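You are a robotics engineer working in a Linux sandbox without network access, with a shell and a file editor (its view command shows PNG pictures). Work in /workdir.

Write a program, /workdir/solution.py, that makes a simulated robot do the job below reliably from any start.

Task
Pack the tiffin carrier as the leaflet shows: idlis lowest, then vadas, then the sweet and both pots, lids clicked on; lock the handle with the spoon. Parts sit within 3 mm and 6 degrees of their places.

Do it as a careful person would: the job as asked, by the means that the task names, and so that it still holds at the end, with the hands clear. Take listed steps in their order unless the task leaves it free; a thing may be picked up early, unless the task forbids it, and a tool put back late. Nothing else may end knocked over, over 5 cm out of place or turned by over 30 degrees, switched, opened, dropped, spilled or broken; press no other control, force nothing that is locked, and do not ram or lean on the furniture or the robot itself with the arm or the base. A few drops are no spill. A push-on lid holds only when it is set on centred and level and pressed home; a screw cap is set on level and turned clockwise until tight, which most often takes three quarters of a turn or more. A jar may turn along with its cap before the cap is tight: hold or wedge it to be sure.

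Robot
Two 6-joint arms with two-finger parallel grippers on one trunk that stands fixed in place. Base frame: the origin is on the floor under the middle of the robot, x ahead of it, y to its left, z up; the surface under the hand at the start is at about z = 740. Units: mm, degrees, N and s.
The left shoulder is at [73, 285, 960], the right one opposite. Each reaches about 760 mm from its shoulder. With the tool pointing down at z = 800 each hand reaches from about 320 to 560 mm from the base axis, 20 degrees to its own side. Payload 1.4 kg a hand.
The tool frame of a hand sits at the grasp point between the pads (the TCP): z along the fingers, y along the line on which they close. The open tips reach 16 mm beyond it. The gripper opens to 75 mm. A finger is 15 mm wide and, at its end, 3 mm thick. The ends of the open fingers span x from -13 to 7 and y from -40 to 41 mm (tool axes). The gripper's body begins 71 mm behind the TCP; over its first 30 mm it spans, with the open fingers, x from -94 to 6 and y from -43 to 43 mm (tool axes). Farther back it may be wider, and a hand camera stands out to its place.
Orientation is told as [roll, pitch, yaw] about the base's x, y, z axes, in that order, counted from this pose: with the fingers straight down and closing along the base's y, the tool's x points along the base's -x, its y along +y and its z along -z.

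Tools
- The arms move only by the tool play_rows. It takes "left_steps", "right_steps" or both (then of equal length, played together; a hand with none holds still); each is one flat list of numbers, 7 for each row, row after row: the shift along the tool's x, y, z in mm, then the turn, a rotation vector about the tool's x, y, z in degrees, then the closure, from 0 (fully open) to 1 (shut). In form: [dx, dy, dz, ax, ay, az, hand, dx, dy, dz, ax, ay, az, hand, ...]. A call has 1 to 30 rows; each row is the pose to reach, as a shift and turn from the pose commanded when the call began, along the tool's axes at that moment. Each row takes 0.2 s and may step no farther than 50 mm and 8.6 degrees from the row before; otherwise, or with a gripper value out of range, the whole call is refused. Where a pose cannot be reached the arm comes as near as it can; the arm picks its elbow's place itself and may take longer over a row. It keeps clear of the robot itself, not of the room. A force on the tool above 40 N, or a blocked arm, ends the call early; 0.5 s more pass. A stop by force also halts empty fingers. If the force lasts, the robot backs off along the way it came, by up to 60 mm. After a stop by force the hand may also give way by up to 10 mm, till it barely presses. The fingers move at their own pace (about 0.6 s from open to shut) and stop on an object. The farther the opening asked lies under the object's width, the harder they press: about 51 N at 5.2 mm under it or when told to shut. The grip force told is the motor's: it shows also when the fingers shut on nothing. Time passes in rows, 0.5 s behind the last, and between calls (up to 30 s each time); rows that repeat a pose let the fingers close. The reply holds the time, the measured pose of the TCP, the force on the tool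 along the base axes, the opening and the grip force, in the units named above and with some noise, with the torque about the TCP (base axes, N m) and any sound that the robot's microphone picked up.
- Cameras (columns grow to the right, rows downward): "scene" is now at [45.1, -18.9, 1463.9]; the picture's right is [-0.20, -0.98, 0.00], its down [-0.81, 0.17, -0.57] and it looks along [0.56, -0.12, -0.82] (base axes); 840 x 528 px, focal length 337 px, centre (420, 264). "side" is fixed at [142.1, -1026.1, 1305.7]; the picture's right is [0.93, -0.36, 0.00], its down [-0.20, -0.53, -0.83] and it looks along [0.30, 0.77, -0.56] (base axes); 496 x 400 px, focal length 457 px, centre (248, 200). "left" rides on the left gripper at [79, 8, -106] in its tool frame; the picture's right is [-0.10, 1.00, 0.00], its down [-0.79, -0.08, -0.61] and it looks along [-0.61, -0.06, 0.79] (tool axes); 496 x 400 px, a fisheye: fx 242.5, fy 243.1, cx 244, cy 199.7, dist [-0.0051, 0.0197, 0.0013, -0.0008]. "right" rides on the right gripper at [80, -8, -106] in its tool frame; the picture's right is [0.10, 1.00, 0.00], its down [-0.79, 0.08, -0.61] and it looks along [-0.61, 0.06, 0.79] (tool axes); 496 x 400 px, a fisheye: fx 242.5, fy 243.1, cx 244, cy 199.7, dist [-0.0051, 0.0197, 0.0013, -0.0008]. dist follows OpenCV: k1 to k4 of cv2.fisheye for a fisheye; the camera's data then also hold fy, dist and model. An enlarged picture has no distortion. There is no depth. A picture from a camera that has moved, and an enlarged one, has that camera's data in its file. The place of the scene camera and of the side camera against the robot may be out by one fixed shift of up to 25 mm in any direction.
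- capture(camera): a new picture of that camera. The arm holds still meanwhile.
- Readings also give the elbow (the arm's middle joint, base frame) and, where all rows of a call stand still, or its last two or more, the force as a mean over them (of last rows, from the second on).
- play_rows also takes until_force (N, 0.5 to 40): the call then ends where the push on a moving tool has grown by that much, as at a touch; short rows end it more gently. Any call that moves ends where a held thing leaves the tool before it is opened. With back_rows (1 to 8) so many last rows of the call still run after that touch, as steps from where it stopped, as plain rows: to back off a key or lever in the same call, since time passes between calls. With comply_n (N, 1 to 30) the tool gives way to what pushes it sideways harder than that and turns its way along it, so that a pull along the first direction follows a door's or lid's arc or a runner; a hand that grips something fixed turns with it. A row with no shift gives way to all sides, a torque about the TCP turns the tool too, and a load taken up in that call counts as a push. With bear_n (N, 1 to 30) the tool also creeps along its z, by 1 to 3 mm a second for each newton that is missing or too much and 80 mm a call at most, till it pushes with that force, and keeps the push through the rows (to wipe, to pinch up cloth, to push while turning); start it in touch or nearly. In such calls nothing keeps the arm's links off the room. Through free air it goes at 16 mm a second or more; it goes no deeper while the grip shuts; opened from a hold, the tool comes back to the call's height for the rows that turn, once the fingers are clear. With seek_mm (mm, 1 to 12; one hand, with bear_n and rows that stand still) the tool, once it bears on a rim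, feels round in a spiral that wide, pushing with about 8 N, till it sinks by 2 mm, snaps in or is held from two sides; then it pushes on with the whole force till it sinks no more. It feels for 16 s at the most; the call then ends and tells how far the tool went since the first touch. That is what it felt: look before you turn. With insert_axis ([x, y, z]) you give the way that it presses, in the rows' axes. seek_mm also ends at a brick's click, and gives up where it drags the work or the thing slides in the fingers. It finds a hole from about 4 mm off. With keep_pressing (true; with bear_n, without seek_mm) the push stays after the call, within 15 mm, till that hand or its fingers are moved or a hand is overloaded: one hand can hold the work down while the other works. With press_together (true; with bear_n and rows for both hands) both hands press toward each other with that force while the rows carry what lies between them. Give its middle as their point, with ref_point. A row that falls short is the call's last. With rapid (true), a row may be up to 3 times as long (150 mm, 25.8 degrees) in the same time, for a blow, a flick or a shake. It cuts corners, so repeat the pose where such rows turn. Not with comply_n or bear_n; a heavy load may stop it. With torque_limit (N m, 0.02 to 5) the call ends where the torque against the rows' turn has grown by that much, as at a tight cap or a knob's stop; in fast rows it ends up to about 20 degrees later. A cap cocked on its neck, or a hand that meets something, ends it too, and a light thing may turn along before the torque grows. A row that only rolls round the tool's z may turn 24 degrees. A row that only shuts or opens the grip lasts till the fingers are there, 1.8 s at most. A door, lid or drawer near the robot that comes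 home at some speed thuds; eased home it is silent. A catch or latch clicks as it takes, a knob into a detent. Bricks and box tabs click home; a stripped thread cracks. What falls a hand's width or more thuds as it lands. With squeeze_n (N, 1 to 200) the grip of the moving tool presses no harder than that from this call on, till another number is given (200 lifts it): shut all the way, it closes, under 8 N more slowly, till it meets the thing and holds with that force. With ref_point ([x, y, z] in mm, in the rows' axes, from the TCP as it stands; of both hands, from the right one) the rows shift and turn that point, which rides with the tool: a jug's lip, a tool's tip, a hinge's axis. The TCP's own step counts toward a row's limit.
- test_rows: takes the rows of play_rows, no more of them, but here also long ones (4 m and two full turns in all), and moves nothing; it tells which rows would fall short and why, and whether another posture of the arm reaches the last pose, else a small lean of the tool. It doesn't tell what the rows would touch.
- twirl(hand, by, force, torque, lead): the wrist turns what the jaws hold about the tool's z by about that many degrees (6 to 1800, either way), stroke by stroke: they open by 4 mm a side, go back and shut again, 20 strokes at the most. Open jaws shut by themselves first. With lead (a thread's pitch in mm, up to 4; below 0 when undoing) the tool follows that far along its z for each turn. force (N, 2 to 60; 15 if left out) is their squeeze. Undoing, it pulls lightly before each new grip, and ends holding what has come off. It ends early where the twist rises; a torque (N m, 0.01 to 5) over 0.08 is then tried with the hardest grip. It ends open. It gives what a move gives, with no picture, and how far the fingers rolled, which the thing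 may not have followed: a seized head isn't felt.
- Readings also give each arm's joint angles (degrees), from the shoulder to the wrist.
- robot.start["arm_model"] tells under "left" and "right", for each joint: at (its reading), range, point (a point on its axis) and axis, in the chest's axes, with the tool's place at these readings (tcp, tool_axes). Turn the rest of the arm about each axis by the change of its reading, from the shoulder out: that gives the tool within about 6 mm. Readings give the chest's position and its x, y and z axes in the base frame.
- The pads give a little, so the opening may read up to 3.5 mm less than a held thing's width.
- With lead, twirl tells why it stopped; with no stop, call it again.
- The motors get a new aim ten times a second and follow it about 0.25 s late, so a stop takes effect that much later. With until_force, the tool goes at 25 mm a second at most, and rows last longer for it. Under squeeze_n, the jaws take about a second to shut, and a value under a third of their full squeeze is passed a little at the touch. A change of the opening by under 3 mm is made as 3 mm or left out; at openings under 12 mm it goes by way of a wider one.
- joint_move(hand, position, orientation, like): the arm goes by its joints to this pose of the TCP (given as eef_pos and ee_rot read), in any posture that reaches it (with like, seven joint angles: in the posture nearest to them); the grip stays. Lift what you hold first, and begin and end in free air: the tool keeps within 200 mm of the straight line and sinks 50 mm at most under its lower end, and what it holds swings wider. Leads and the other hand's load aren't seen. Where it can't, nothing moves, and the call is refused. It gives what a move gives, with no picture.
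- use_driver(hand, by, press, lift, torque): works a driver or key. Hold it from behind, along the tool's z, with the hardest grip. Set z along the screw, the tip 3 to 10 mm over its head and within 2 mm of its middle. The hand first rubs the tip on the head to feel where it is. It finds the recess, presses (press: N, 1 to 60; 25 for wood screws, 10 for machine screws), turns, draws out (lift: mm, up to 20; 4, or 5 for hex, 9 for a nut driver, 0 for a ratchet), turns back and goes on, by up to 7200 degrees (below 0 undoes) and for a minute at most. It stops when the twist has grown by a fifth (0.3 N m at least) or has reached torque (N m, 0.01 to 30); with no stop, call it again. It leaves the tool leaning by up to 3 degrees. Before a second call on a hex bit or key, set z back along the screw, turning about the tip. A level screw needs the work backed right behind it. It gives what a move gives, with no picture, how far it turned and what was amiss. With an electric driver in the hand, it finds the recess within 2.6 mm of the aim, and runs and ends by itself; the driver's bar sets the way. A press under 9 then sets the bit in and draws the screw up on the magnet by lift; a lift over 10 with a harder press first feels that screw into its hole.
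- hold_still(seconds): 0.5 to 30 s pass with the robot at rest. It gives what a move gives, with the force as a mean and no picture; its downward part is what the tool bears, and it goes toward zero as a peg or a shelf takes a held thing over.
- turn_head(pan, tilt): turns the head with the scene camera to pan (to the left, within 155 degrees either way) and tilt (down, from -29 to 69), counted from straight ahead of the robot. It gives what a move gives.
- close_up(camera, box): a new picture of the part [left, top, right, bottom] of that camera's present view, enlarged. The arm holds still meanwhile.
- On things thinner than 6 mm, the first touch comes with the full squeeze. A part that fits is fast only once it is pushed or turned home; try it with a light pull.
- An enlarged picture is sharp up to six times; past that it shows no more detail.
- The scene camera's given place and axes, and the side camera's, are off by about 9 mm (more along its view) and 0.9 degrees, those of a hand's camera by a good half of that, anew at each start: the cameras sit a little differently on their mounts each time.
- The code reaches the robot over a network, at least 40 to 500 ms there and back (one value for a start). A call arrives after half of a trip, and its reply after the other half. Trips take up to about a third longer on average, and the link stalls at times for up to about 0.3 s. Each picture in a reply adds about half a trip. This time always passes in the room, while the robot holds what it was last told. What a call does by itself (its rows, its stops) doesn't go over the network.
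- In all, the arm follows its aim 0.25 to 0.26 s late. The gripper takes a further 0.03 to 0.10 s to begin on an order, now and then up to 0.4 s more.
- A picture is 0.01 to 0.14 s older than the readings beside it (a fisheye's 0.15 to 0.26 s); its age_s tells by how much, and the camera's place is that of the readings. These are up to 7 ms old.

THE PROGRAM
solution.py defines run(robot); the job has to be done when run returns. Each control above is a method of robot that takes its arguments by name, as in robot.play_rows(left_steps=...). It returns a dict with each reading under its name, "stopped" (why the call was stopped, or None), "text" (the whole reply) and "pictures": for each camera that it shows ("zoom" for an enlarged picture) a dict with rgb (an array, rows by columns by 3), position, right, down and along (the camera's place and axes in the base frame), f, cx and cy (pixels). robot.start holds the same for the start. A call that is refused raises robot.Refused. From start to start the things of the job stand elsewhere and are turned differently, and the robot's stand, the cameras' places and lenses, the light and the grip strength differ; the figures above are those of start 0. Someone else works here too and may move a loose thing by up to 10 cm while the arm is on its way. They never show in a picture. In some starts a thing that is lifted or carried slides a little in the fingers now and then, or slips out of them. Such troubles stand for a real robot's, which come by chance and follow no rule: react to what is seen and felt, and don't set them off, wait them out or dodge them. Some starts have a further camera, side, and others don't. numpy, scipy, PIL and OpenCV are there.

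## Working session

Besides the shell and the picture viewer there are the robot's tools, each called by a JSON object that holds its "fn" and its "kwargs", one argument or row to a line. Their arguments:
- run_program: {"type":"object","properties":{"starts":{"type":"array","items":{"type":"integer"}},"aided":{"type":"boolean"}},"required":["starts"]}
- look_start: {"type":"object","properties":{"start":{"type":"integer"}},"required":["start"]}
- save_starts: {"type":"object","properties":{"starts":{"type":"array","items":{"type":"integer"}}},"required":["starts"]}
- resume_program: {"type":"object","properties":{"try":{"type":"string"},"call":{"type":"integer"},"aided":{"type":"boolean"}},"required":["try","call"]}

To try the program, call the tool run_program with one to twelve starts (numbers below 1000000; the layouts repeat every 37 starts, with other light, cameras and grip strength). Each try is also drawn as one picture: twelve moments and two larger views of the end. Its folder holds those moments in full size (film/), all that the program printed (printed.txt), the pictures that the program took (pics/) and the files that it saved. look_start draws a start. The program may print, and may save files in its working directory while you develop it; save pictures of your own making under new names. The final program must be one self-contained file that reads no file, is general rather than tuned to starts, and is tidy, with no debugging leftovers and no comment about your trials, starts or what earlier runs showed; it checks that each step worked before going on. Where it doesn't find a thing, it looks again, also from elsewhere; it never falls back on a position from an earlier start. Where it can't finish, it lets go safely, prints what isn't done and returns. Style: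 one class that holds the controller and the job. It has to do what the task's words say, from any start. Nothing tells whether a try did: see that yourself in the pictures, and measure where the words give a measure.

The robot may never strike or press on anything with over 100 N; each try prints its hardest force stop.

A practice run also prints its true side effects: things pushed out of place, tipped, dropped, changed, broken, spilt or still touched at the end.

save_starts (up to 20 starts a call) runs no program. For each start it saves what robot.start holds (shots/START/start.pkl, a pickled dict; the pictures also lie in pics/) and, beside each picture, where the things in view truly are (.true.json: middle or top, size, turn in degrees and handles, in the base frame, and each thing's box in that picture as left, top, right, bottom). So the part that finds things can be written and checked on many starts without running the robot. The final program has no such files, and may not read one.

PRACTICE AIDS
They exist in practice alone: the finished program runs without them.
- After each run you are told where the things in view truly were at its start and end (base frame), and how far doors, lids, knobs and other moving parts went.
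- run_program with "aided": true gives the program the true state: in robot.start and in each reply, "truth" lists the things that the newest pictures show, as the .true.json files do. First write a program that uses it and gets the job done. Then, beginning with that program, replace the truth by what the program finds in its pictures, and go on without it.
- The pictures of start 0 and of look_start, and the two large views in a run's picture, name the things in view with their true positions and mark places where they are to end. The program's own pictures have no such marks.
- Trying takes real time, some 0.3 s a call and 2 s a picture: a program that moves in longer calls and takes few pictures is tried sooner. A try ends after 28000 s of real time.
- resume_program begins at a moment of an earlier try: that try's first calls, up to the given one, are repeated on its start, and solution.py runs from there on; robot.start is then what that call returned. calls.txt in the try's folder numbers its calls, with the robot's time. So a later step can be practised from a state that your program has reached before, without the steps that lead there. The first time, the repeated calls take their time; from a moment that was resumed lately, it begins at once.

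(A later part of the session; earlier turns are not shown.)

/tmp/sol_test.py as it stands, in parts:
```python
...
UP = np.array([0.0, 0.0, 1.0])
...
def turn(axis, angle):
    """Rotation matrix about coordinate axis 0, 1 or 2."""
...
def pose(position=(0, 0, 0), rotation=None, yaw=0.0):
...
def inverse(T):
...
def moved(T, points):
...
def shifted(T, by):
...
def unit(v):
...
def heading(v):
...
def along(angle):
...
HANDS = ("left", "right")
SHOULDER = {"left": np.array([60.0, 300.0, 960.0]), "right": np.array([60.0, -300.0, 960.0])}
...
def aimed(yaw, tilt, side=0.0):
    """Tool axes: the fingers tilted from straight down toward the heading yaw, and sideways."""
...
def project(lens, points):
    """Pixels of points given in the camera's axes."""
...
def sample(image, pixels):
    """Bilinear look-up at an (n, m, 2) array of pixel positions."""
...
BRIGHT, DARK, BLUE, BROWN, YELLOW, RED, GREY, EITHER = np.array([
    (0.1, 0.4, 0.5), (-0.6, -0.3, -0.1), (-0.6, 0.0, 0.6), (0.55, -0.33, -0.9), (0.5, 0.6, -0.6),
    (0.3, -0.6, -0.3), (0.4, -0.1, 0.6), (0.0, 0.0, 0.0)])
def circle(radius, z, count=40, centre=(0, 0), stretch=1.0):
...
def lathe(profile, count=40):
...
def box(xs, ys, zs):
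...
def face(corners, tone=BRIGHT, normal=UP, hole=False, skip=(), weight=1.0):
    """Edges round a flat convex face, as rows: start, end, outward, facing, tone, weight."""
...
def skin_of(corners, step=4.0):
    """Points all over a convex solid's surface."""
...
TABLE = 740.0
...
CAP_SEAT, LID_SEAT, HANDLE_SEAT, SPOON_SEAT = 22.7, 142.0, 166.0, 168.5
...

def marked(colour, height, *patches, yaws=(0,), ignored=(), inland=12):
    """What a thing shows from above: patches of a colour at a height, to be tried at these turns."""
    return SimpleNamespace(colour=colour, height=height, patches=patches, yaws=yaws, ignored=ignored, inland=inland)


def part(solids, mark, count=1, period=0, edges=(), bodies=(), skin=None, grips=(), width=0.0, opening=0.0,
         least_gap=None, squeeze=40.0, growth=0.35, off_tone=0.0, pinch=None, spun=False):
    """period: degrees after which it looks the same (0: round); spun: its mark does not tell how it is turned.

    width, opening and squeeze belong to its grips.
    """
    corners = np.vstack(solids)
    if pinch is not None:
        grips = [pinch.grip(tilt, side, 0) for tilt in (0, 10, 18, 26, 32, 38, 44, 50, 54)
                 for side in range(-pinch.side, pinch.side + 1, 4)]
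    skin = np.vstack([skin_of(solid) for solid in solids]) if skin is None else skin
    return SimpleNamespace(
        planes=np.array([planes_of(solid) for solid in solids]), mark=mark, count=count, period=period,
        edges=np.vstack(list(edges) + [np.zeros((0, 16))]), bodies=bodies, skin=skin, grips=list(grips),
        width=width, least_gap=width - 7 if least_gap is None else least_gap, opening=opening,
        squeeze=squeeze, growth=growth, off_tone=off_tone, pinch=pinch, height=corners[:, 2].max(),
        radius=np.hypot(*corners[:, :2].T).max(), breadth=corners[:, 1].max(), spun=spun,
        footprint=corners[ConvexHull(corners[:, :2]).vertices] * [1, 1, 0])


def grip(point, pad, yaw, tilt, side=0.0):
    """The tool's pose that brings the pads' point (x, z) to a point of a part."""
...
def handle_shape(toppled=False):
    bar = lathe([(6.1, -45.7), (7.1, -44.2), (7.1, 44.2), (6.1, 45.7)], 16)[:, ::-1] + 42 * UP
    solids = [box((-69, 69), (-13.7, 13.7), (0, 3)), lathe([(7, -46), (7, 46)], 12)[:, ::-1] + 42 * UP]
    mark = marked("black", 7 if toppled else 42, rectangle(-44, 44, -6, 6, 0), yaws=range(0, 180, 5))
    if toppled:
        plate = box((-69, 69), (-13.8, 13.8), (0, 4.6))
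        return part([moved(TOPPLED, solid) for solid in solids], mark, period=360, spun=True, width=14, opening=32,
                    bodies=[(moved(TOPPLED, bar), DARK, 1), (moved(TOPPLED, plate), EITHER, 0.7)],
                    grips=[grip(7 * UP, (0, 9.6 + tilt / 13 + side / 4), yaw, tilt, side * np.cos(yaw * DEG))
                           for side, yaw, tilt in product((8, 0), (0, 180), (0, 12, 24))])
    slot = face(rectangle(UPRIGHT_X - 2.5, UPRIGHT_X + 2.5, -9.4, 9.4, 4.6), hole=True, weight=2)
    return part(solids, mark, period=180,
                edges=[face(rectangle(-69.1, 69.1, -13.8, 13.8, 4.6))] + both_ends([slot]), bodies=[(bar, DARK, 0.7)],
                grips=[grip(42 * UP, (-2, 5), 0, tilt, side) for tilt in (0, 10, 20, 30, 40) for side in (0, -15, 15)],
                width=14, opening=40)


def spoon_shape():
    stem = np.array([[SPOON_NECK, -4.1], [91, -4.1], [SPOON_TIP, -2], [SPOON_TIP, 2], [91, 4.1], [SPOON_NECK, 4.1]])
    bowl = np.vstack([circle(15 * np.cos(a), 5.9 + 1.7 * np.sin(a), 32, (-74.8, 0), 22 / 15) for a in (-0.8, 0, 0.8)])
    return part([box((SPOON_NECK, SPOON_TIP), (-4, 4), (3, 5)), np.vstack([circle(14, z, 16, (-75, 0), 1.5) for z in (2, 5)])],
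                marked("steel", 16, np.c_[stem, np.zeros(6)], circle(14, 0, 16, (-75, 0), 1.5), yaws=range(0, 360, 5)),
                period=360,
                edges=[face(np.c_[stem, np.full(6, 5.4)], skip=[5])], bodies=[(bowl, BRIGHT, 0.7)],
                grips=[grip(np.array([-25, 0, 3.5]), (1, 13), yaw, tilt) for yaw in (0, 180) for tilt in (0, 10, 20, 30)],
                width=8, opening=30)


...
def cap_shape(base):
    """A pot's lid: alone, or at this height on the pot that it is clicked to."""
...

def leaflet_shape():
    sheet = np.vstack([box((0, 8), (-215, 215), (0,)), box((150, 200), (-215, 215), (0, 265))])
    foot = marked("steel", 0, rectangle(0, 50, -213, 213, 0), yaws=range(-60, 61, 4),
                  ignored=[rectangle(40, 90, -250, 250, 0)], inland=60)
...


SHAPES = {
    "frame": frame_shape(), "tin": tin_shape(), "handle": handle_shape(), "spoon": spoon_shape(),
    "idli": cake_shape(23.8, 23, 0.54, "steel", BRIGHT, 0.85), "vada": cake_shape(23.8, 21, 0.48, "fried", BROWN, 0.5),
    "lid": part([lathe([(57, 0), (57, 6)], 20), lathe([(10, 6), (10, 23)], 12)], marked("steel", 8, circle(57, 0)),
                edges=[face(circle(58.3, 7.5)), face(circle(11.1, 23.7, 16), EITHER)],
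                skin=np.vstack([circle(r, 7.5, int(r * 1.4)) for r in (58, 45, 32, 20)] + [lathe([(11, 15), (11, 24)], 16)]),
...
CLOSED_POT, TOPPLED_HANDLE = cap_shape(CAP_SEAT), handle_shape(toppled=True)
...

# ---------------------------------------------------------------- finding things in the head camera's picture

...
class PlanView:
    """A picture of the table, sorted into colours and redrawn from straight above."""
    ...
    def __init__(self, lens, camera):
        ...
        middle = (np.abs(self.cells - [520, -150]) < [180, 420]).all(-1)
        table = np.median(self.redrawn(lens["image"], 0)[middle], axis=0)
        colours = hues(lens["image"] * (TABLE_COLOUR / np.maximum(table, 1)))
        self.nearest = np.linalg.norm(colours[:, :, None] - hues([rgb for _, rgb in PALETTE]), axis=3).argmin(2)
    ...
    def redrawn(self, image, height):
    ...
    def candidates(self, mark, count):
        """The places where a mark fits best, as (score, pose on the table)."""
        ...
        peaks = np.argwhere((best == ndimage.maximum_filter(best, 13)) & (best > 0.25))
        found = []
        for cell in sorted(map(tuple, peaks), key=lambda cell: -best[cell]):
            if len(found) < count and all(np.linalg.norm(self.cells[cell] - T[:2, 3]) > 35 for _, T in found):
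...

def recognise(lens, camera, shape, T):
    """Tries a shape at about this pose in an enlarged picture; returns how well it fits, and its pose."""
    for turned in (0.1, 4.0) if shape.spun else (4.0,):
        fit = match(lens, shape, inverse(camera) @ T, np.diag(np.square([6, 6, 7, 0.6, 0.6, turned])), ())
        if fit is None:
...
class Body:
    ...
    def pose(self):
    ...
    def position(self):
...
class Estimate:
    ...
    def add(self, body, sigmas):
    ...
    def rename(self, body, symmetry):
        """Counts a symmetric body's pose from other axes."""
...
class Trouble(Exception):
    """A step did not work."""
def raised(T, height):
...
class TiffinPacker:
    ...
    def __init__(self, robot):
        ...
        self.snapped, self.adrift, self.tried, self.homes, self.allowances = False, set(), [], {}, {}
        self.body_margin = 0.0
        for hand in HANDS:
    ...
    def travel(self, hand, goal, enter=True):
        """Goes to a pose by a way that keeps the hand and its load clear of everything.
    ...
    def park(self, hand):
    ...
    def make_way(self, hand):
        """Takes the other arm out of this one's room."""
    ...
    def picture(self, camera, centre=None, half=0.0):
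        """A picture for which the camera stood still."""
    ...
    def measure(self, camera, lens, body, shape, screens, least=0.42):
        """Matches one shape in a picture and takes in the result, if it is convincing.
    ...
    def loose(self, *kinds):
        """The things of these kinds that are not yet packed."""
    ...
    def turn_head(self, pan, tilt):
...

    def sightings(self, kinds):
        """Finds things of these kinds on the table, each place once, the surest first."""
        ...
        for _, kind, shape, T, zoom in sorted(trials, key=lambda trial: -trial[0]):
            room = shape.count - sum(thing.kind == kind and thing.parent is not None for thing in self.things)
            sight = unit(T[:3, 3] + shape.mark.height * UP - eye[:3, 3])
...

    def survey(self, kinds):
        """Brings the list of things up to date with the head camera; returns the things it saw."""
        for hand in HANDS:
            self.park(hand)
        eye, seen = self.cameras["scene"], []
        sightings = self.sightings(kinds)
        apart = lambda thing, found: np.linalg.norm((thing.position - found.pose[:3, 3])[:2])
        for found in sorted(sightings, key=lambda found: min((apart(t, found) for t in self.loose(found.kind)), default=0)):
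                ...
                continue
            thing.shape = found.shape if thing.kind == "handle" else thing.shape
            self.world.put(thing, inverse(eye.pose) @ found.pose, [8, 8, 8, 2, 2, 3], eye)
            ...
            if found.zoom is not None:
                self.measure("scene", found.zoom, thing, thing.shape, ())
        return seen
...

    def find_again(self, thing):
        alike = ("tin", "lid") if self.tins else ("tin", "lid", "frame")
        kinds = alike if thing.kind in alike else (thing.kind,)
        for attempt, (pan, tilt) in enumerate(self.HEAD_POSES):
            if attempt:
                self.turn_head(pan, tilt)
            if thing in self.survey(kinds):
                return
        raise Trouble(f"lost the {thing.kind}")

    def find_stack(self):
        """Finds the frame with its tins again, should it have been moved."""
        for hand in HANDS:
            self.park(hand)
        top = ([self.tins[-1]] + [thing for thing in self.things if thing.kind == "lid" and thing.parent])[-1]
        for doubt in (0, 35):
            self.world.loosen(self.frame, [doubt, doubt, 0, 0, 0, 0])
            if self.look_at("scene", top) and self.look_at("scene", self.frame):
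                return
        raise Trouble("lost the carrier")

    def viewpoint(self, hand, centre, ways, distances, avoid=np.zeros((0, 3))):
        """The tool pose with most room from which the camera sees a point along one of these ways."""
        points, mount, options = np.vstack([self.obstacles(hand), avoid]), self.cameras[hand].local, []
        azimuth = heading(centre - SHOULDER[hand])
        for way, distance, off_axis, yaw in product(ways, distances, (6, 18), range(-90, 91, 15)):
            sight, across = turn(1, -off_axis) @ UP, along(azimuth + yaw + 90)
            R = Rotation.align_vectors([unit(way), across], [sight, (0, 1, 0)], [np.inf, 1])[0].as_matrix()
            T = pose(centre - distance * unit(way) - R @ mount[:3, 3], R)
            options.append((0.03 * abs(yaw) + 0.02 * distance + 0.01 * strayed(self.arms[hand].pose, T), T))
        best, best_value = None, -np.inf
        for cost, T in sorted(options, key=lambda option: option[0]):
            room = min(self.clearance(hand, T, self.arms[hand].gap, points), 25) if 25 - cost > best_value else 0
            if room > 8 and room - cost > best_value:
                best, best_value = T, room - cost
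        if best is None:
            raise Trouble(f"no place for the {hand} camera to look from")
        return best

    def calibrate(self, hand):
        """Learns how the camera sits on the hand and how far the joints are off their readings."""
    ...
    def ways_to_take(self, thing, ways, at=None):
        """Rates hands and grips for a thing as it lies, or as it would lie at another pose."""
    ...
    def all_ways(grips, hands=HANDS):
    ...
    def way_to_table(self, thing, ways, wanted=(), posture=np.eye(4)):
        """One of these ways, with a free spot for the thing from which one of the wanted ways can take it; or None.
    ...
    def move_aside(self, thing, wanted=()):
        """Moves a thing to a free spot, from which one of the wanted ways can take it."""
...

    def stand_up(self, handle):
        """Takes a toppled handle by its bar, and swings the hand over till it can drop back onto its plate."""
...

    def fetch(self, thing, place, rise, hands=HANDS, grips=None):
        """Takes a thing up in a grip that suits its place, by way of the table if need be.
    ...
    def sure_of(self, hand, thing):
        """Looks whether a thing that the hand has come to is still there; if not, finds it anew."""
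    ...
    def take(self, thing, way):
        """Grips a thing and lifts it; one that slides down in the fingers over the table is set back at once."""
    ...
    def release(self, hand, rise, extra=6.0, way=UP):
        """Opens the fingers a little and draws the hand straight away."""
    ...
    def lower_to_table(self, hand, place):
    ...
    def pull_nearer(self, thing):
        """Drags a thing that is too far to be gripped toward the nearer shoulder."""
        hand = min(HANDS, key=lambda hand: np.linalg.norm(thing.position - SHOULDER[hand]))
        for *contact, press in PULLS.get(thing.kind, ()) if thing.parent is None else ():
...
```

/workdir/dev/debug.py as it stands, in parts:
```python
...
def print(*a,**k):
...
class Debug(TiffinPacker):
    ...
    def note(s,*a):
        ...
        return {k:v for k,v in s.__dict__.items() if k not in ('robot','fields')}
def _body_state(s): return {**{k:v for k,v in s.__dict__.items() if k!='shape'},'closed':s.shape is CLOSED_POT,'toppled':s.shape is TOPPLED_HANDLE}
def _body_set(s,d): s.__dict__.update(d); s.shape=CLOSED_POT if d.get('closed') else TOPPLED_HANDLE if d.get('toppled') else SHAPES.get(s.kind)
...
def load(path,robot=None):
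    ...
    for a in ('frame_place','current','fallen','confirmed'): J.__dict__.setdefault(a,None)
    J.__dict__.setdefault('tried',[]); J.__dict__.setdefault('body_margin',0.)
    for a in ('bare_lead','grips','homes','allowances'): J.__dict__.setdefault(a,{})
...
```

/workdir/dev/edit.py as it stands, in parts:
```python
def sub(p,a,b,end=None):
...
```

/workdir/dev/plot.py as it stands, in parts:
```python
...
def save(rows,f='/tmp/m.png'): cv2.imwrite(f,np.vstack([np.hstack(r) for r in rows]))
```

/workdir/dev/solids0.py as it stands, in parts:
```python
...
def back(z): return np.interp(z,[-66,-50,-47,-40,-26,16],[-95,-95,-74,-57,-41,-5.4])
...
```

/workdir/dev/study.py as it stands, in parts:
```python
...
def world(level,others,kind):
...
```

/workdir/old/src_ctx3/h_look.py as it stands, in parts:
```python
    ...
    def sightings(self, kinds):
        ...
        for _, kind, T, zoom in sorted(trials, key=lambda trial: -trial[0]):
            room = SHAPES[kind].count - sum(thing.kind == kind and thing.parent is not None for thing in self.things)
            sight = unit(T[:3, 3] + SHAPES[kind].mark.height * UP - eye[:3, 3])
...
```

```bash
cd /workdir; sed -n 1,74p src/b_shapes.py; cat dev/core.py | head -60; grep -n "TOPPLED\|ROCKED" src/*.py dev/*.py | cut -c1-140
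```

```text
# ---------------------------------------------------------------- shapes
# A part's origin lies under its middle. Its outline is what the cameras match: fixed edges, and
# convex "bodies" whose silhouette depends on the view. Its solids are what hides and collides.

PLANES = 22
# Colour directions in which a thing stands out against what lies round it.
BRIGHT, DARK, BLUE, BROWN, YELLOW, RED, GREY, EITHER = np.array([
    (0.1, 0.4, 0.5), (-0.6, -0.3, -0.1), (-0.6, 0.0, 0.6), (0.55, -0.33, -0.9), (0.5, 0.6, -0.6),
    (0.3, -0.6, -0.3), (0.4, -0.1, 0.6), (0.0, 0.0, 0.0)])


def circle(radius, z, count=40, centre=(0, 0), stretch=1.0):
    angles = np.arange(count) * 2 * np.pi / count
    return np.c_[centre[0] + stretch * radius * np.cos(angles), centre[1] + radius * np.sin(angles),
                 np.full(count, float(z))]


def lathe(profile, count=40):
    return np.vstack([circle(radius, z, count) for radius, z in profile])


def cushion(radius, height, shoulder):
    """Profile of a round cake; shoulder is the share of the radius that curves."""
    angles = np.linspace(-1, 1, 13) * np.pi / 2
    return list(zip(radius * (1 - shoulder + shoulder * np.cos(angles)), height / 2 * (1 + np.sin(angles))))


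def box(xs, ys, zs):
    return np.array(list(product(xs, ys, zs)), float)


def rectangle(x0, x1, y0, y1, z):
    return np.array([[x0, y0, z], [x1, y0, z], [x1, y1, z], [x0, y1, z]], float)


def face(corners, tone=BRIGHT, normal=UP, hole=False, skip=(), weight=1.0):
    """Edges round a flat convex face, as rows: start, end, outward, facing, tone, weight."""
    corners = np.asarray(corners, float)
    ends = np.roll(corners, -1, axis=0)
    outward = unit(np.cross(ends - corners, normal))
    outward *= np.sign(((corners - corners.mean(0)) * outward).sum(1))[:, None] * (-1 if hole else 1)
    rows = np.c_[corners, ends, outward, np.tile(np.r_[normal, tone, weight], (len(corners), 1))]
    return np.delete(rows, list(skip), axis=0)


def half_turned(rows):
    """Points or edges, turned by half a turn about z."""
    signs = np.r_[np.tile([-1, -1, 1], 4), 1, 1, 1, 1]
    return rows * signs[:rows.shape[1]]


def both_ends(items):
    return items + [half_turned(item) for item in items]


def wall(inner, outer, z0, z1, count=20):
    rings = [circle(r, z, count) for r in (inner, outer) for z in (z0, z1)]
    return [np.array([ring[(i + k) % count] for ring in rings for k in (0, 1)]) for i in range(count)]


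def planes_of(corners):
    """A convex solid as a fixed number of half-spaces."""
    return np.resize(np.unique(ConvexHull(corners).equations.round(3), axis=0), (PLANES, 4))


def skin_of(corners, step=4.0):
    """Points all over a convex solid's surface."""
    points = []
    for a, b, c in corners[ConvexHull(corners).simplices]:
        n = int(max(np.linalg.norm(b - a), np.linalg.norm(c - a), np.linalg.norm(c - b)) / step) + 1
        u, v = np.tril_indices(n + 1)
        points.append(a + np.outer(u - v, b - a) / n + np.outer(v, c - a) / n)
import os; os.environ["OPENBLAS_NUM_THREADS"]="1"
import pickle, json, glob, time, sys
_src=''.join(open(f).read() for f in sorted(glob.glob('/workdir/src/*.py'))); _f=f'/tmp/all_{hash(_src)%1000 if 0 else 0}.py'; open(_f,'w').write(_src); exec(compile(_src,_f,'exec'))
np.set_printoptions(precision=2,suppress=True,linewidth=200)
from PIL import Image, ImageDraw
def grid(ims,out='/tmp/m.png',cols=4,scale=1.,labels=None):
    ims=[Image.fromarray(np.clip(i,0,255).astype(np.uint8)) for i in ims]
    if scale!=1: ims=[i.resize((int(i.width*scale),int(i.height*scale)),Image.LANCZOS) for i in ims]
    w=max(i.width for i in ims); h=max(i.height for i in ims); rows=(len(ims)+cols-1)//cols
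    M=Image.new('RGB',(w*min(cols,len(ims)),h*rows))
    for k,i in enumerate(ims):
        if labels is not None: ImageDraw.Draw(i).text((3,3),str(labels[k]),fill=(255,255,0))
        M.paste(i,((k%cols)*w,(k//cols)*h))
    M.save(out)
def draw(im,fit,ok=True):
    for u,s in zip(fit.line.pixels,fit.support):
        x,y=int(u[0]),int(u[1]); im[y,x]=im[y-1,x]=((0,255,0) if ok else (255,255,0)) if s>.4 else (255,0,255)
KIND={'tiffin frame':'frame','tiffin tin':'tin','idli':'idli','vada':'vada','chutney pot':'pot','laddoo sweet':'laddoo','tiffin lid':'lid','carrying handle':'handle','tiffin spoon':'spoon'}
def survey_data():
    out={}
    for d in glob.glob('/workdir/runs/013_start*')+glob.glob('/workdir/runs/009_start*'):
        L=pickle.load(open(d+'/log.pkl','rb')); P=[e for e in L if e['kind']=='pic' and e['h']=='scene']
        out[int(d.split('start')[1])]=([e['pic'] for e in P],P[0]['truth'] or L[0]['r']['truth'])
    return dict(sorted(out.items()))
src/c_parts.py:12:TOPPLED = pose((0, 41.4, 14.4), turn(0, 102))  # how the handle lies on its bar and on an edge of its plate
src/c_parts.py:13:ROCKED = pose(5 * UP, turn(0, 20))  # from this tilt it drops back onto its plate
src/c_parts.py:93:        return part([moved(TOPPLED, solid) for solid in solids], mark, period=360, spun=True, width=14, opening=32,
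src/c_parts.py:94:                    bodies=[(moved(TOPPLED, bar), DARK, 1), (moved(TOPPLED, plate), EITHER, 0.7)],
src/c_parts.py:162:CLOSED_POT, TOPPLED_HANDLE = cap_shape(CAP_SEAT), handle_shape(toppled=True)
src/h_look.py:103:        for kind, shape in [(kind, SHAPES[kind]) for kind in kinds] + [("handle", TOPPLED_HANDLE)] * ("handle" in kinds):
src/i_carry.py:155:        way = ways and self.way_to_table(handle, ways, wanted, ROCKED @ inverse(TOPPLED))
src/i_carry.py:169:            if thing.shape is TOPPLED_HANDLE:
dev/debug.py:92:def _body_state(s): return {**{k:v for k,v in s.__dict__.items() if k!='shape'},'closed':s.shape is CLOSED_POT,'toppled':s.s
dev/debug.py:93:def _body_set(s,d): s.__dict__.update(d); s.shape=CLOSED_POT if d.get('closed') else TOPPLED_HANDLE if d.get('toppled') else
dev/x_topple.py:15:        J.find_again(h); print('   FOUND toppled',h.shape is TOPPLED_HANDLE,fmt(h.position),heading(h.pose[:,0])); tr('ca
dev/x_topple.py:17:            if h.shape is not TOPPLED_HANDLE: break
dev/x_topple.py:18:            t0=time.time(); J.stand_up(h); print('   STOOD',h.shape is not TOPPLED_HANDLE,fmt(h.position),heading(h.pose[
```

```bash
cd /workdir; W=200 dev/lg 039_start46 19 19 | head -60; grep -n "RECOVER 2" -A14 runs/039_start42/log.txt | cut -c1-260 | head -30; python - <<'EOF'
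from PIL import Image
a=Image.open('/workdir/runs/039_start43/pics/870_zoom.png'); b=Image.open('/workdir/runs/039_start43/pics/868_scene.png'); print(a.size,b.size)
m=Image.new('RGB',(a.width+b.width,max(a.height,b.height))); m.paste(a,(0,0)); m.paste(b,(a.width,0)); m.save('/tmp/m.png')
EOF
```

```text
== 039_start46
STEP 19 threading the spoon call 1078 t 2597 real 4684 cpu 368
TROUBLE the spoon is out of reach @thread_spoon/fetch/move_aside/pull_nearer
threading the spoon: the spoon is out of reach
#1078 RECOVER 3
#1091 TAKE spoon0 right tilt 0 side 0 room 7/35 at [468 -501 751]
#1100 taken True [0.1 0.2 0.5 0.5 0.1 0.1]
#1109 TAKE spoon0 right tilt 34 side 0 room 19/39 at [542 -500 740]
#1120 taken True [-0.8 -0.6 -1.9 -0.1 0.4 -0.2]
#1129 spoon [-0.32 0.25 2.59 -0.15 0.25 0.05]
#1136 spoon [-0.02 0.19 0.91 0.12 0.11 0.06]
#1140 spoon [0.05 0.07 1.22 -0.05 -0.06 0.12]
#1146 spoon [-0.36 0.30 0.48 0.01 0.14 -0.18]
#1153 spoon [0.62 -0.25 1.77 -0.10 0.05 -0.13]
#1158 spoon [0.08 0.37 0.41 0.13 -0.05 -0.09]
#1162 spoon [-0.35 0.22 1.49 -0.13 -0.17 0.19]
838:  #709 RECOVER 2
839-      #712 travel right to [-85 255 50 0 16 0] miss 1.4
840-      ~713 s tin1 ok1 sc 0.76 sh 0.91 su 2 ch [0.6 1.2 -0.1 -0.0 -0.0 0.1] pr [0.8 1.0 0.5]
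841-      ~714 s frame0 ok1 sc 0.79 sh 0.72 su 1 ch [-0.1 -0.1 0.0 -0.0 -0.0 -0.0] pr [0.3 0.4 0.4]
842-   TROUBLE lost the laddoo @ debug_run/attempt/recover/recover/find_fallen/find_again
843-the sweet: lost the laddoo
844-  #721 RECOVER 3
845-      ~722 s tin1 ok1 sc 0.75 sh 1.00 su 2 ch [-17.0 0.6 -1.4 -0.1 0.7 0.3] pr [17.8 17.2 15.0]
846-      ~723 s frame0 ok1 sc 0.79 sh 0.71 su 2 ch [-0.6 2.4 2.1 0.4 0.0 0.1] pr [1.2 1.9 1.8]
847-   TROUBLE lost the laddoo @ debug_run/attempt/recover/recover/find_fallen/find_again
848-the sweet: lost the laddoo
849-  #730 RECOVER 4
850-      ~731 s tin1 ok1 sc 0.76 sh 1.00 su 1 ch [-16.9 0.1 -1.4 -0.1 0.7 0.2] pr [17.7 17.2 15.0]
851-      ~732 s frame0 ok1 sc 0.81 sh 0.71 su 2 ch [-0.5 2.2 2.0 0.4 0.0 0.0] pr [1.2 1.9 1.8]
852-   TROUBLE lost the laddoo @ debug_run/attempt/recover/recover/find_fallen/find_again
(840, 528) (840, 528)
```

View /tmp/m.png

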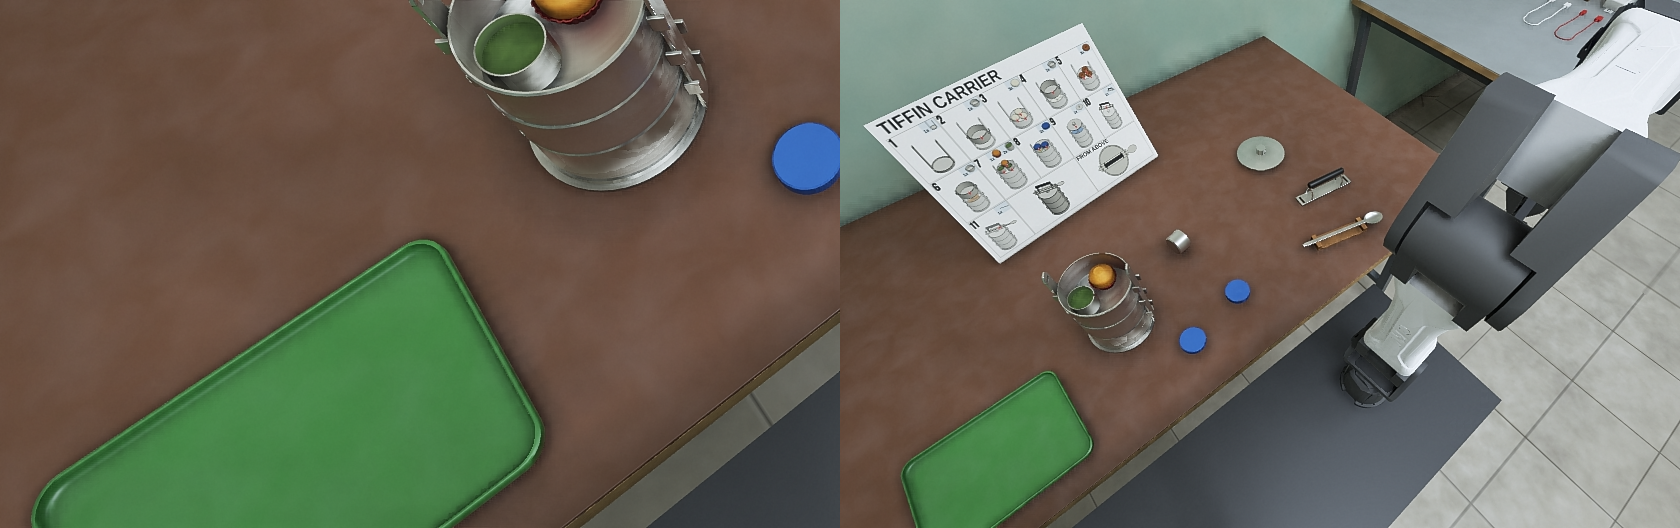

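```bash
cd /workdir; grep -n "STEP 19" -A14 runs/039_start46/log.txt | cut -c1-220; grep -n "spoon0" runs/039_start46/log.txt | head -8 | cut -c1-200; grep -n "RECOVER 2" -A1 runs/039_start4[23]/log.txt | cut -c1-200; python - <<'EOF'
import sys; sys.argv=['x']
exec(open('/workdir/dev/debug.py').read())
for r,ck in (('039_start42','ckrec2'),('039_start43','ckrec2'),('039_start43','ckrec1'),('039_start46','ckrec1'),('039_start46','ckrec2')):
    k,J=load(f'/workdir/runs/{r}/{ck}.pkl'); h,t=J.fallen; print(r,t.kind,t.position,J.frame.position)
EOF
```

```text
1214:STEP 19 threading the spoon call 1078 t 2597 real 4684 cpu 368
1215-   TROUBLE the spoon is out of reach @ debug_run/attempt/thread_spoon/fetch/move_aside/pull_nearer
1216-threading the spoon: the spoon is out of reach
1217-  #1078 RECOVER 3
1218-      #1082 travel left to [70 255 50 0 16 0] miss 1.7
1219-      #1084 travel right to [-85 255 50 0 16 0] miss 1.9
1220-      ~1085 s lid0 ok1 sc 0.86 sh 0.65 su 12 ch [-2.1 -0.0 -0.2 -0.0 0.1 0.0] pr [0.7 0.7 0.4]
1221-      ~1086 s frame0 ok1 sc 0.70 sh 0.67 su 1 ch [-0.1 -0.3 0.0 -0.0 0.1 0.1] pr [0.3 0.4 0.3]
1222-      ~1088 s spoon0 ok1 sc 0.97 sh 1.00 su 0 ch [0.3 0.2 -0.0 0.0 -0.0 -0.0] pr [8.0 8.0 0.7]
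1223-  #1091 TAKE spoon0 right tilt 0 side 0 room 7/35 at [468 -501 751]
1224-      #1092 gap right 30 {} -> 31.0 F 0.0
1225-      #1093 travel right to [-29 469 -165 -58 -0 -0] miss 2.9
1226-      ~1094 r spoon0 ok1 sc 0.96 sh 0.98 su 0 ch [0.4 -0.2 -0.5 0.0 -0.1 0.1] pr [1.7 1.5 1.5]
1227-      #1095 reach right 6.6>1.0 in 1 off [-0.5 -0.7 0.8] lead [0.3 0.1 0.1 -0.1 -0.1 -0.1] F [-0.2 0.6 0.4]
1228-      ~1096 r spoon0 ok1 sc 0.95 sh 0.98 su 1 ch [-0.6 -0.0 -0.1 -0.0 0.1 -0.1] pr [0.8 0.4 1.0]
7:      ~16 s spoon0 ok1 sc 0.97 sh 1.00 su 3 ch [-13.4 1.2 0.0 0.0 -0.1 0.4] pr [8.0 8.0 2.6]
27:      spoon0 [454.3 -517.0 751.0] 93 
97:      ~47 r spoon0 ok1 sc 0.97 sh 0.59 su 0 ch [-0.0 0.2 0.3 0.1 0.0 -0.0] pr [0.9 1.0 2.2]
117:      ~56 r spoon0 ok1 sc 0.93 sh 1.00 su 2 ch [0.3 0.5 0.1 0.0 -0.1 0.0] pr [0.8 0.5 0.9]
131:      spoon0 [467.1 -502.1 751.2] 93 
534:      ~448 s spoon0 ok1 sc 0.95 sh 1.00 su 2 ch [-8.4 -5.6 0.1 0.0 0.0 -0.1] pr [8.0 8.0 0.6]
1058:      ~946 s spoon0 ok1 sc 0.95 sh 1.00 su 1 ch [-7.6 -5.0 0.1 0.0 0.0 -0.1] pr [8.0 8.0 0.5]
1222:      ~1088 s spoon0 ok1 sc 0.97 sh 1.00 su 0 ch [0.3 0.2 -0.0 0.0 -0.0 -0.0] pr [8.0 8.0 0.7]
runs/039_start42/log.txt:838:  #709 RECOVER 2
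runs/039_start42/log.txt-839-      #712 travel right to [-85 255 50 0 16 0] miss 1.4
--
runs/039_start43/log.txt:847:  #749 RECOVER 2
runs/039_start43/log.txt-848-      #752 travel right to [-85 255 50 0 16 0] miss 3.2
039_start42 laddoo [ 500.68 -166.95  825.54] [416.   -81.99 740.05]
039_start43 pot [ 468.72 -179.77  880.4 ] [434.1  -69.34 740.1 ]
039_start43 tin [533.58 283.21 817.65] [433.12 -69.27 740.12]
039_start46 vada [431.96 149.96 875.46] [392.52   6.16 740.24]
039_start46 lid [ 646.46 -479.91  815.78] [391.64   7.36 740.39]
```

```bash
cd /workdir; cat > /tmp/e2.py <<'EOF'
exec(open('/workdir/dev/edit.py').read())
sub('c','''TOPPLED = pose((0, 41.4, 14.4), turn(0, 102))  # how the handle lies on its bar and on an edge of its plate
ROCKED = pose(5 * UP, turn(0, 20))  # from this tilt it drops back onto its plate
''','')
sub('c','''def marked(colour, height, *patches, yaws=(0,), ignored=(), inland=12):
    """What a thing shows from above: patches of a colour at a height, to be tried at these turns."""
    return SimpleNamespace(colour=colour, height=height, patches=patches, yaws=yaws, ignored=ignored, inland=inland)
''','''def marked(colour, height, *patches, yaws=(0,), ignored=(), inland=12, guesses=(0,)):
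    """What a thing shows from above: patches of a colour at a height, to be tried at these turns.

    guesses are further turns at which the thing's outline is then tried.
    """
    return SimpleNamespace(colour=colour, height=height, patches=patches, yaws=yaws, ignored=ignored, inland=inland,
                           guesses=guesses)
''')
sub('c','''pinch=None, spun=False):
    """period: degrees after which it looks the same (0: round); spun: its mark does not tell how it is turned.

    width, opening and squeeze belong to its grips.
    """''','''pinch=None, spun=False, righting=None):
    """period: degrees after which it looks the same (0: round); spun: its mark does not tell how it is turned.

    width, opening and squeeze belong to its grips; righting brings a toppled thing to where it drops back onto its foot.
    """''')
sub('c','breadth=corners[:, 1].max(), spun=spun,','breadth=corners[:, 1].max(), spun=spun, righting=righting,')
sub('c','''        plate = box((-69, 69), (-13.8, 13.8), (0, 4.6))
        return part([moved(TOPPLED, solid) for solid in solids], mark, period=360, spun=True, width=14, opening=32,
                    bodies=[(moved(TOPPLED, bar), DARK, 1), (moved(TOPPLED, plate), EITHER, 0.7)],
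''','''        plate, lying = box((-69, 69), (-13.8, 13.8), (0, 4.6)), pose((0, 41.4, 14.4), turn(0, 102))
        return part([moved(lying, solid) for solid in solids], mark, period=360, spun=True, width=14, opening=32,
                    bodies=[(moved(lying, bar), DARK, 1), (moved(lying, plate), EITHER, 0.7)],
                    righting=pose(5 * UP, turn(0, 20)) @ inverse(lying),
''')
sub('c','''def leaflet_shape():''','''def toppled_shape(shape, tilt, rocked, mark, **more):
    """A small round thing that lies at this tilt with its top toward x; from the tilt rocked it drops back."""
    def lying_at(angle):
        T = pose(rotation=turn(1, angle))
        corners = moved(T, np.vstack([body for body, _, _ in shape.bodies]))
        return shifted(T, -np.array([moved(T, 0.5 * shape.height * UP)[0], 0, corners[:, 2].min()]))

    lying = lying_at(tilt)
    bodies = [(moved(lying, body), tone, 1) for body, tone, _ in shape.bodies]
    middle = moved(lying, 0.55 * shape.height * UP)
    return part([moved(lying, lathe([(19, 1), (19, shape.height - 2)], 16))], mark, period=360, bodies=bodies,
                skin=np.vstack([skin_of(body) for body, _, _ in bodies]), righting=lying_at(rocked) @ inverse(lying),
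                grips=[grip(middle, (0, 9), yaw, slant, side) for side in (0, 18, -18, 34, -34) for yaw, slant in (
                    (180, 34), (180, 44), (0, -18), (0, -28), (0, 10), (180, 10), (0, 34))],
                width=shape.width, opening=shape.opening, squeeze=shape.squeeze, off_tone=0.8, **more)


def leaflet_shape():''')
sub('c','''grips=[grip(np.array([-25, 0, 3.5]), (1, 13), yaw, tilt) for yaw in (0, 180) for tilt in (0, 10, 20, 30)],''',
'''grips=[grip(np.array([-25, 0, 3.5]), (1, 13), yaw, tilt, side)
                       for side in (0, 7, -7, 14, -14) for yaw in (0, 180) for tilt in (0, 10, 20, 30)[:2 if side else 4]],''')
sub('c','''CLOSED_POT, TOPPLED_HANDLE = cap_shape(CAP_SEAT), handle_shape(toppled=True)
''','''CLOSED_POT = cap_shape(CAP_SEAT)
TOPPLED = {
    "handle": handle_shape(toppled=True),
    "pot": toppled_shape(SHAPES["pot"], 90, 33, marked("steel", 28, circle(14, 0), guesses=range(0, 180, 20)), edges=[
        face(circle(21, 0)[:, ::-1] + [end, 0, 21], EITHER, unit([end, 0, 0]), weight=0.5) for end in (-14, 15)]),
    "laddoo": toppled_shape(SHAPES["laddoo"], 90, 28, marked("orange", 26, circle(14, 0), guesses=range(0, 360, 24)),
                            least_gap=32),
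}
''')
sub('e','''        table = np.median(self.redrawn(lens["image"], 0)[middle], axis=0)
''','''        seen = self.redrawn(lens["image"], 0)[middle]
        wood = seen[:, 0] > 1.15 * seen[:, 1]
        table = np.median(seen[wood] if wood.sum() > 500 else seen, axis=0)
''')
sub('e','finding things in the head camera\'s picture','finding things on the table')
sub('e','''def recognise(lens, camera, shape, T):
    """Tries a shape at about this pose in an enlarged picture; returns how well it fits, and its pose."""
    for turned in (0.1, 4.0) if shape.spun else (4.0,):
''','''def recognise(lens, camera, shape, T):
    """Tries a shape at about this pose in an enlarged picture; returns how well it fits, and its pose."""
    for turned in (0.1, 4.0) if shape.spun else (9.0, 4.0) if shape.mark.guesses[1:] else (4.0,):
''')
sub('g','self.body_margin = 0.0','self.body_margin, self.mislaid = 0.0, set()')
sub('h','''    def sightings(self, kinds):''','''    def sightings(self, kinds, camera):
        """Finds things of these kinds on the table, each place once, the surest first; mislaid ones may have toppled."""
        eye, zooms, trials = self.cameras[camera].pose, [], []
        view = PlanView(self.picture(camera), eye)
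        self.view = self.view if camera in HANDS else view
        space = view.space([thing for thing in self.loose(*SHAPES) if thing.kind not in kinds and thing.kind != "tray"], False)
        toppled = [(kind, shape) for kind, shape in TOPPLED.items() if kind in kinds and kind in self.mislaid]
        for kind, shape in [(kind, SHAPES[kind]) for kind in kinds] + toppled:
            spare = 5 - shape.count if kind in ("tin", "lid", "frame") else 3 * (kind in ("handle", "spoon") or kind in self.mislaid)
            for score, T in view.candidates(shape.mark, shape.count + spare + 8 * (shape is TOPPLED["pot"])):
                if not shape.grips:
                    trials.append((2 + score, kind, shape, T, None))
                    continue
                if self.tins and np.linalg.norm((T[:3, 3] - self.frame.position)[:2]) < 75 or (
                        shape.righting is not None and space(T[:3, 3])[0] < 2):
                    continue
                T = raised(T, {"spoon": 11, "idli": 4, "vada": 4}.get(kind, 0))
                middle = moved(T, shape.mark.height * UP)
                zoom = next((lens for at, lens in zooms if np.linalg.norm(project(lens, moved(inverse(eye), middle))
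                                                                        - at) < 120), None)
                if zoom is None:
                    zoom = self.picture(camera, middle, shape.radius + 60 if camera in HANDS else 200)
                    zooms.append((project(zoom, moved(inverse(eye), middle)), zoom))
                fit, T = max((recognise(zoom, eye, shape, T @ pose(yaw=yaw)) for yaw in shape.mark.guesses), key=lambda tried: tried[0])
                self.note("sighting", kind, shape.righting is not None, fit, score, T[:3, 3], heading(T[:, 0]))
                if fit > 0.4:
                    trials.append((fit + 0.3 * score, kind, shape, T, zoom))
''',end='''        found = []
        for _, kind, shape, T, zoom in sorted''')
sub('h','''room = shape.count - sum(''','''room = SHAPES[kind].count - sum(''')
sub('h','''    def survey(self, kinds):
        """Brings the list of things up to date with the head camera; returns the things it saw."""
        for hand in HANDS:
            self.park(hand)
        eye, seen = self.cameras["scene"], []
        sightings = self.sightings(kinds)
''','''    def survey(self, kinds, camera="scene"):
        """Brings the list of things up to date with one camera; returns the things it saw."""
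        for hand in () if camera in HANDS else HANDS:
            self.park(hand)
        eye, seen = self.cameras[camera], []
        sightings = self.sightings(kinds, camera)
''')
sub('h','found.shape if thing.kind == "handle" else','found.shape if thing.kind in TOPPLED else')
sub('h','''self.measure("scene", found.zoom,''','''self.measure(camera, found.zoom,''')
sub('h','''    def find_again(self, thing):''','''    def find_again(self, thing):
        """Looks for a thing with the head, then with the hands: behind the carrier, and where it last was."""
        alike = ("tin", "lid") if self.tins else ("tin", "lid", "frame")
        kinds, last = alike if thing.kind in alike else (thing.kind,), np.r_[thing.position[:2], TABLE]
        self.mislaid.add(thing.kind)
        for attempt, (pan, tilt) in enumerate(self.HEAD_POSES):
            if attempt:
                self.turn_head(pan, tilt)
            if thing in self.survey(kinds):
                return
        hidden = self.frame.position + 115 * along(heading(self.frame.position - self.cameras["scene"].position))
        for centre in (hidden, last) if self.tins else (last,):
            for hand in self.nearer_first(centre):
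                azimuth = heading(centre - SHOULDER[hand]) - 15 * np.sign(SHOULDER[hand][1])
                ways = [aimed(azimuth + swing, tilt)[:, 2] for swing, tilt in product((-10, 10), (12, 24, 36))]
                with suppress(Trouble):
                    self.make_way(hand)
                    self.travel(hand, self.viewpoint(hand, centre, ways, (280, 340, 400)))
                    if thing in self.survey(kinds, hand):
                        return
        raise Trouble(f"lost the {thing.kind}")

    @staticmethod
    def nearer_first(point):
        return sorted(HANDS, key=lambda hand: np.linalg.norm(point - SHOULDER[hand]))

    def find_mouth(self, pot):
        """Looks along a lying pot, and counts its x toward the end that shows the chutney."""
        hand, axis, middle = self.nearer_first(pot.position)[0], heading(pot.pose[:, 0]), pot.position + 21 * UP
        ways = [aimed(axis + back + swing, tilt)[:, 2] for back, swing, tilt in product((0, 180), (-35, 0, 35), (40, 52))]
        ways = [way for way in ways if np.linalg.norm((middle - 130 * way - self.frame.position)[:2]) > 85]
        self.make_way(hand)
        self.travel(hand, self.viewpoint(hand, middle, ways, (180, 230)))
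        if not self.sure_of(hand, pot):
            return False
        lens, T = self.picture(hand, middle, 45), inverse(self.cameras[hand].pose) @ pot.pose
        end = np.sign(inverse(T)[0, 3])
        pixels = project(lens, moved(T, circle(6, 0, 12)[:, ::-1] + [14 * end, 0, 25]))
        red, green, blue = np.median(sample(lens["image"], pixels[None])[0], axis=0) + 3
        self.note("mouth", end, green ** 2 / red / blue, np.array([red, green, blue]))
        if (green ** 2 > 1.7 * red * blue) != (end > 0):
            self.world.rename(pot, pose(yaw=180))
        return True

''',end='''    def find_stack(self):''')
sub('i','''    def stand_up(self, handle):''','''    def stand_up(self, thing):
        """Takes a toppled thing, and swings the hand over till it can drop back onto its foot."""
        if thing.kind == "pot" and not self.find_mouth(thing):
            return
        ways = [way for way in self.ways_to_take(thing, self.all_ways(thing.shape.grips)) if way.take_room > 3]
        wanted = [grip(42 * UP, (-2, 5), yaw, 15) for yaw in (0, 180) if thing.kind == "handle"]
        way = ways and self.way_to_table(thing, ways, self.all_ways(wanted, ("right",)), thing.shape.righting)
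        if not way:
            self.move_aside(thing, self.all_ways(thing.shape.grips[:4]))
        elif self.take(thing, way):
            self.lower_to_table(way.hand, way.place)
            self.release(way.hand, 50, 20, unit(0.2 * UP - self.arms[way.hand].pose[:3, 2]))
            self.find_again(thing)

''',end='''    def fetch(self''')
sub('i','if thing.shape is TOPPLED_HANDLE:','if thing.shape.righting is not None:')
sub('i','hand = min(HANDS, key=lambda hand: np.linalg.norm(thing.position - SHOULDER[hand]))','hand = self.nearer_first(thing.position)[0]')
s=open('/workdir/dev/debug.py').read()
s=s.replace("'toppled':s.shape is TOPPLED_HANDLE","'toppled':s.shape is not None and s.shape.righting is not None").replace("TOPPLED_HANDLE if d.get('toppled')","TOPPLED[s.kind] if d.get('toppled')").replace("J.__dict__.setdefault('tried',[]);","J.__dict__.setdefault('tried',[]); J.__dict__.setdefault('mislaid',set());")
open('/workdir/dev/debug.py','w').write(s)
EOF
python /tmp/e2.py; cat dev/edit.py; python dev/build.py /tmp/sol_test.py; grep -n "class Body" -A16 src/f_world.py
```

```text
def sub(p,a,b,end=None):
    p='/workdir/src/'+[f for f in __import__('os').listdir('/workdir/src') if f.startswith(p)][0]; s=open(p).read()
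    assert s.count(a)==1,(p,a,s.count(a))
    if end is None: s=s.replace(a,b)
    else:
        i=s.index(a); j=s.index(end,i+1) if end else len(s); s=s[:i]+b+s[j:]
    open(p,'w').write(s)
2599 lines; longest 136 ; over 130: 5
5:class Body:
6-    """Something with a pose that is known against its parent (None: the robot's base)."""
7-    size = 6
8-
9-    def __init__(self, local, parent=None, kind=None):
10-        self.local, self.parent, self.kind, self.shape = local, parent, kind, SHAPES.get(kind)
11-        self.slots = None
12-
13-    @property
14-    def pose(self):
15-        return self.local if self.parent is None else self.parent.pose @ self.local
16-
17-    @property
18-    def position(self):
19-        return self.pose[:3, 3]
20-
21-    def motions(self):
```

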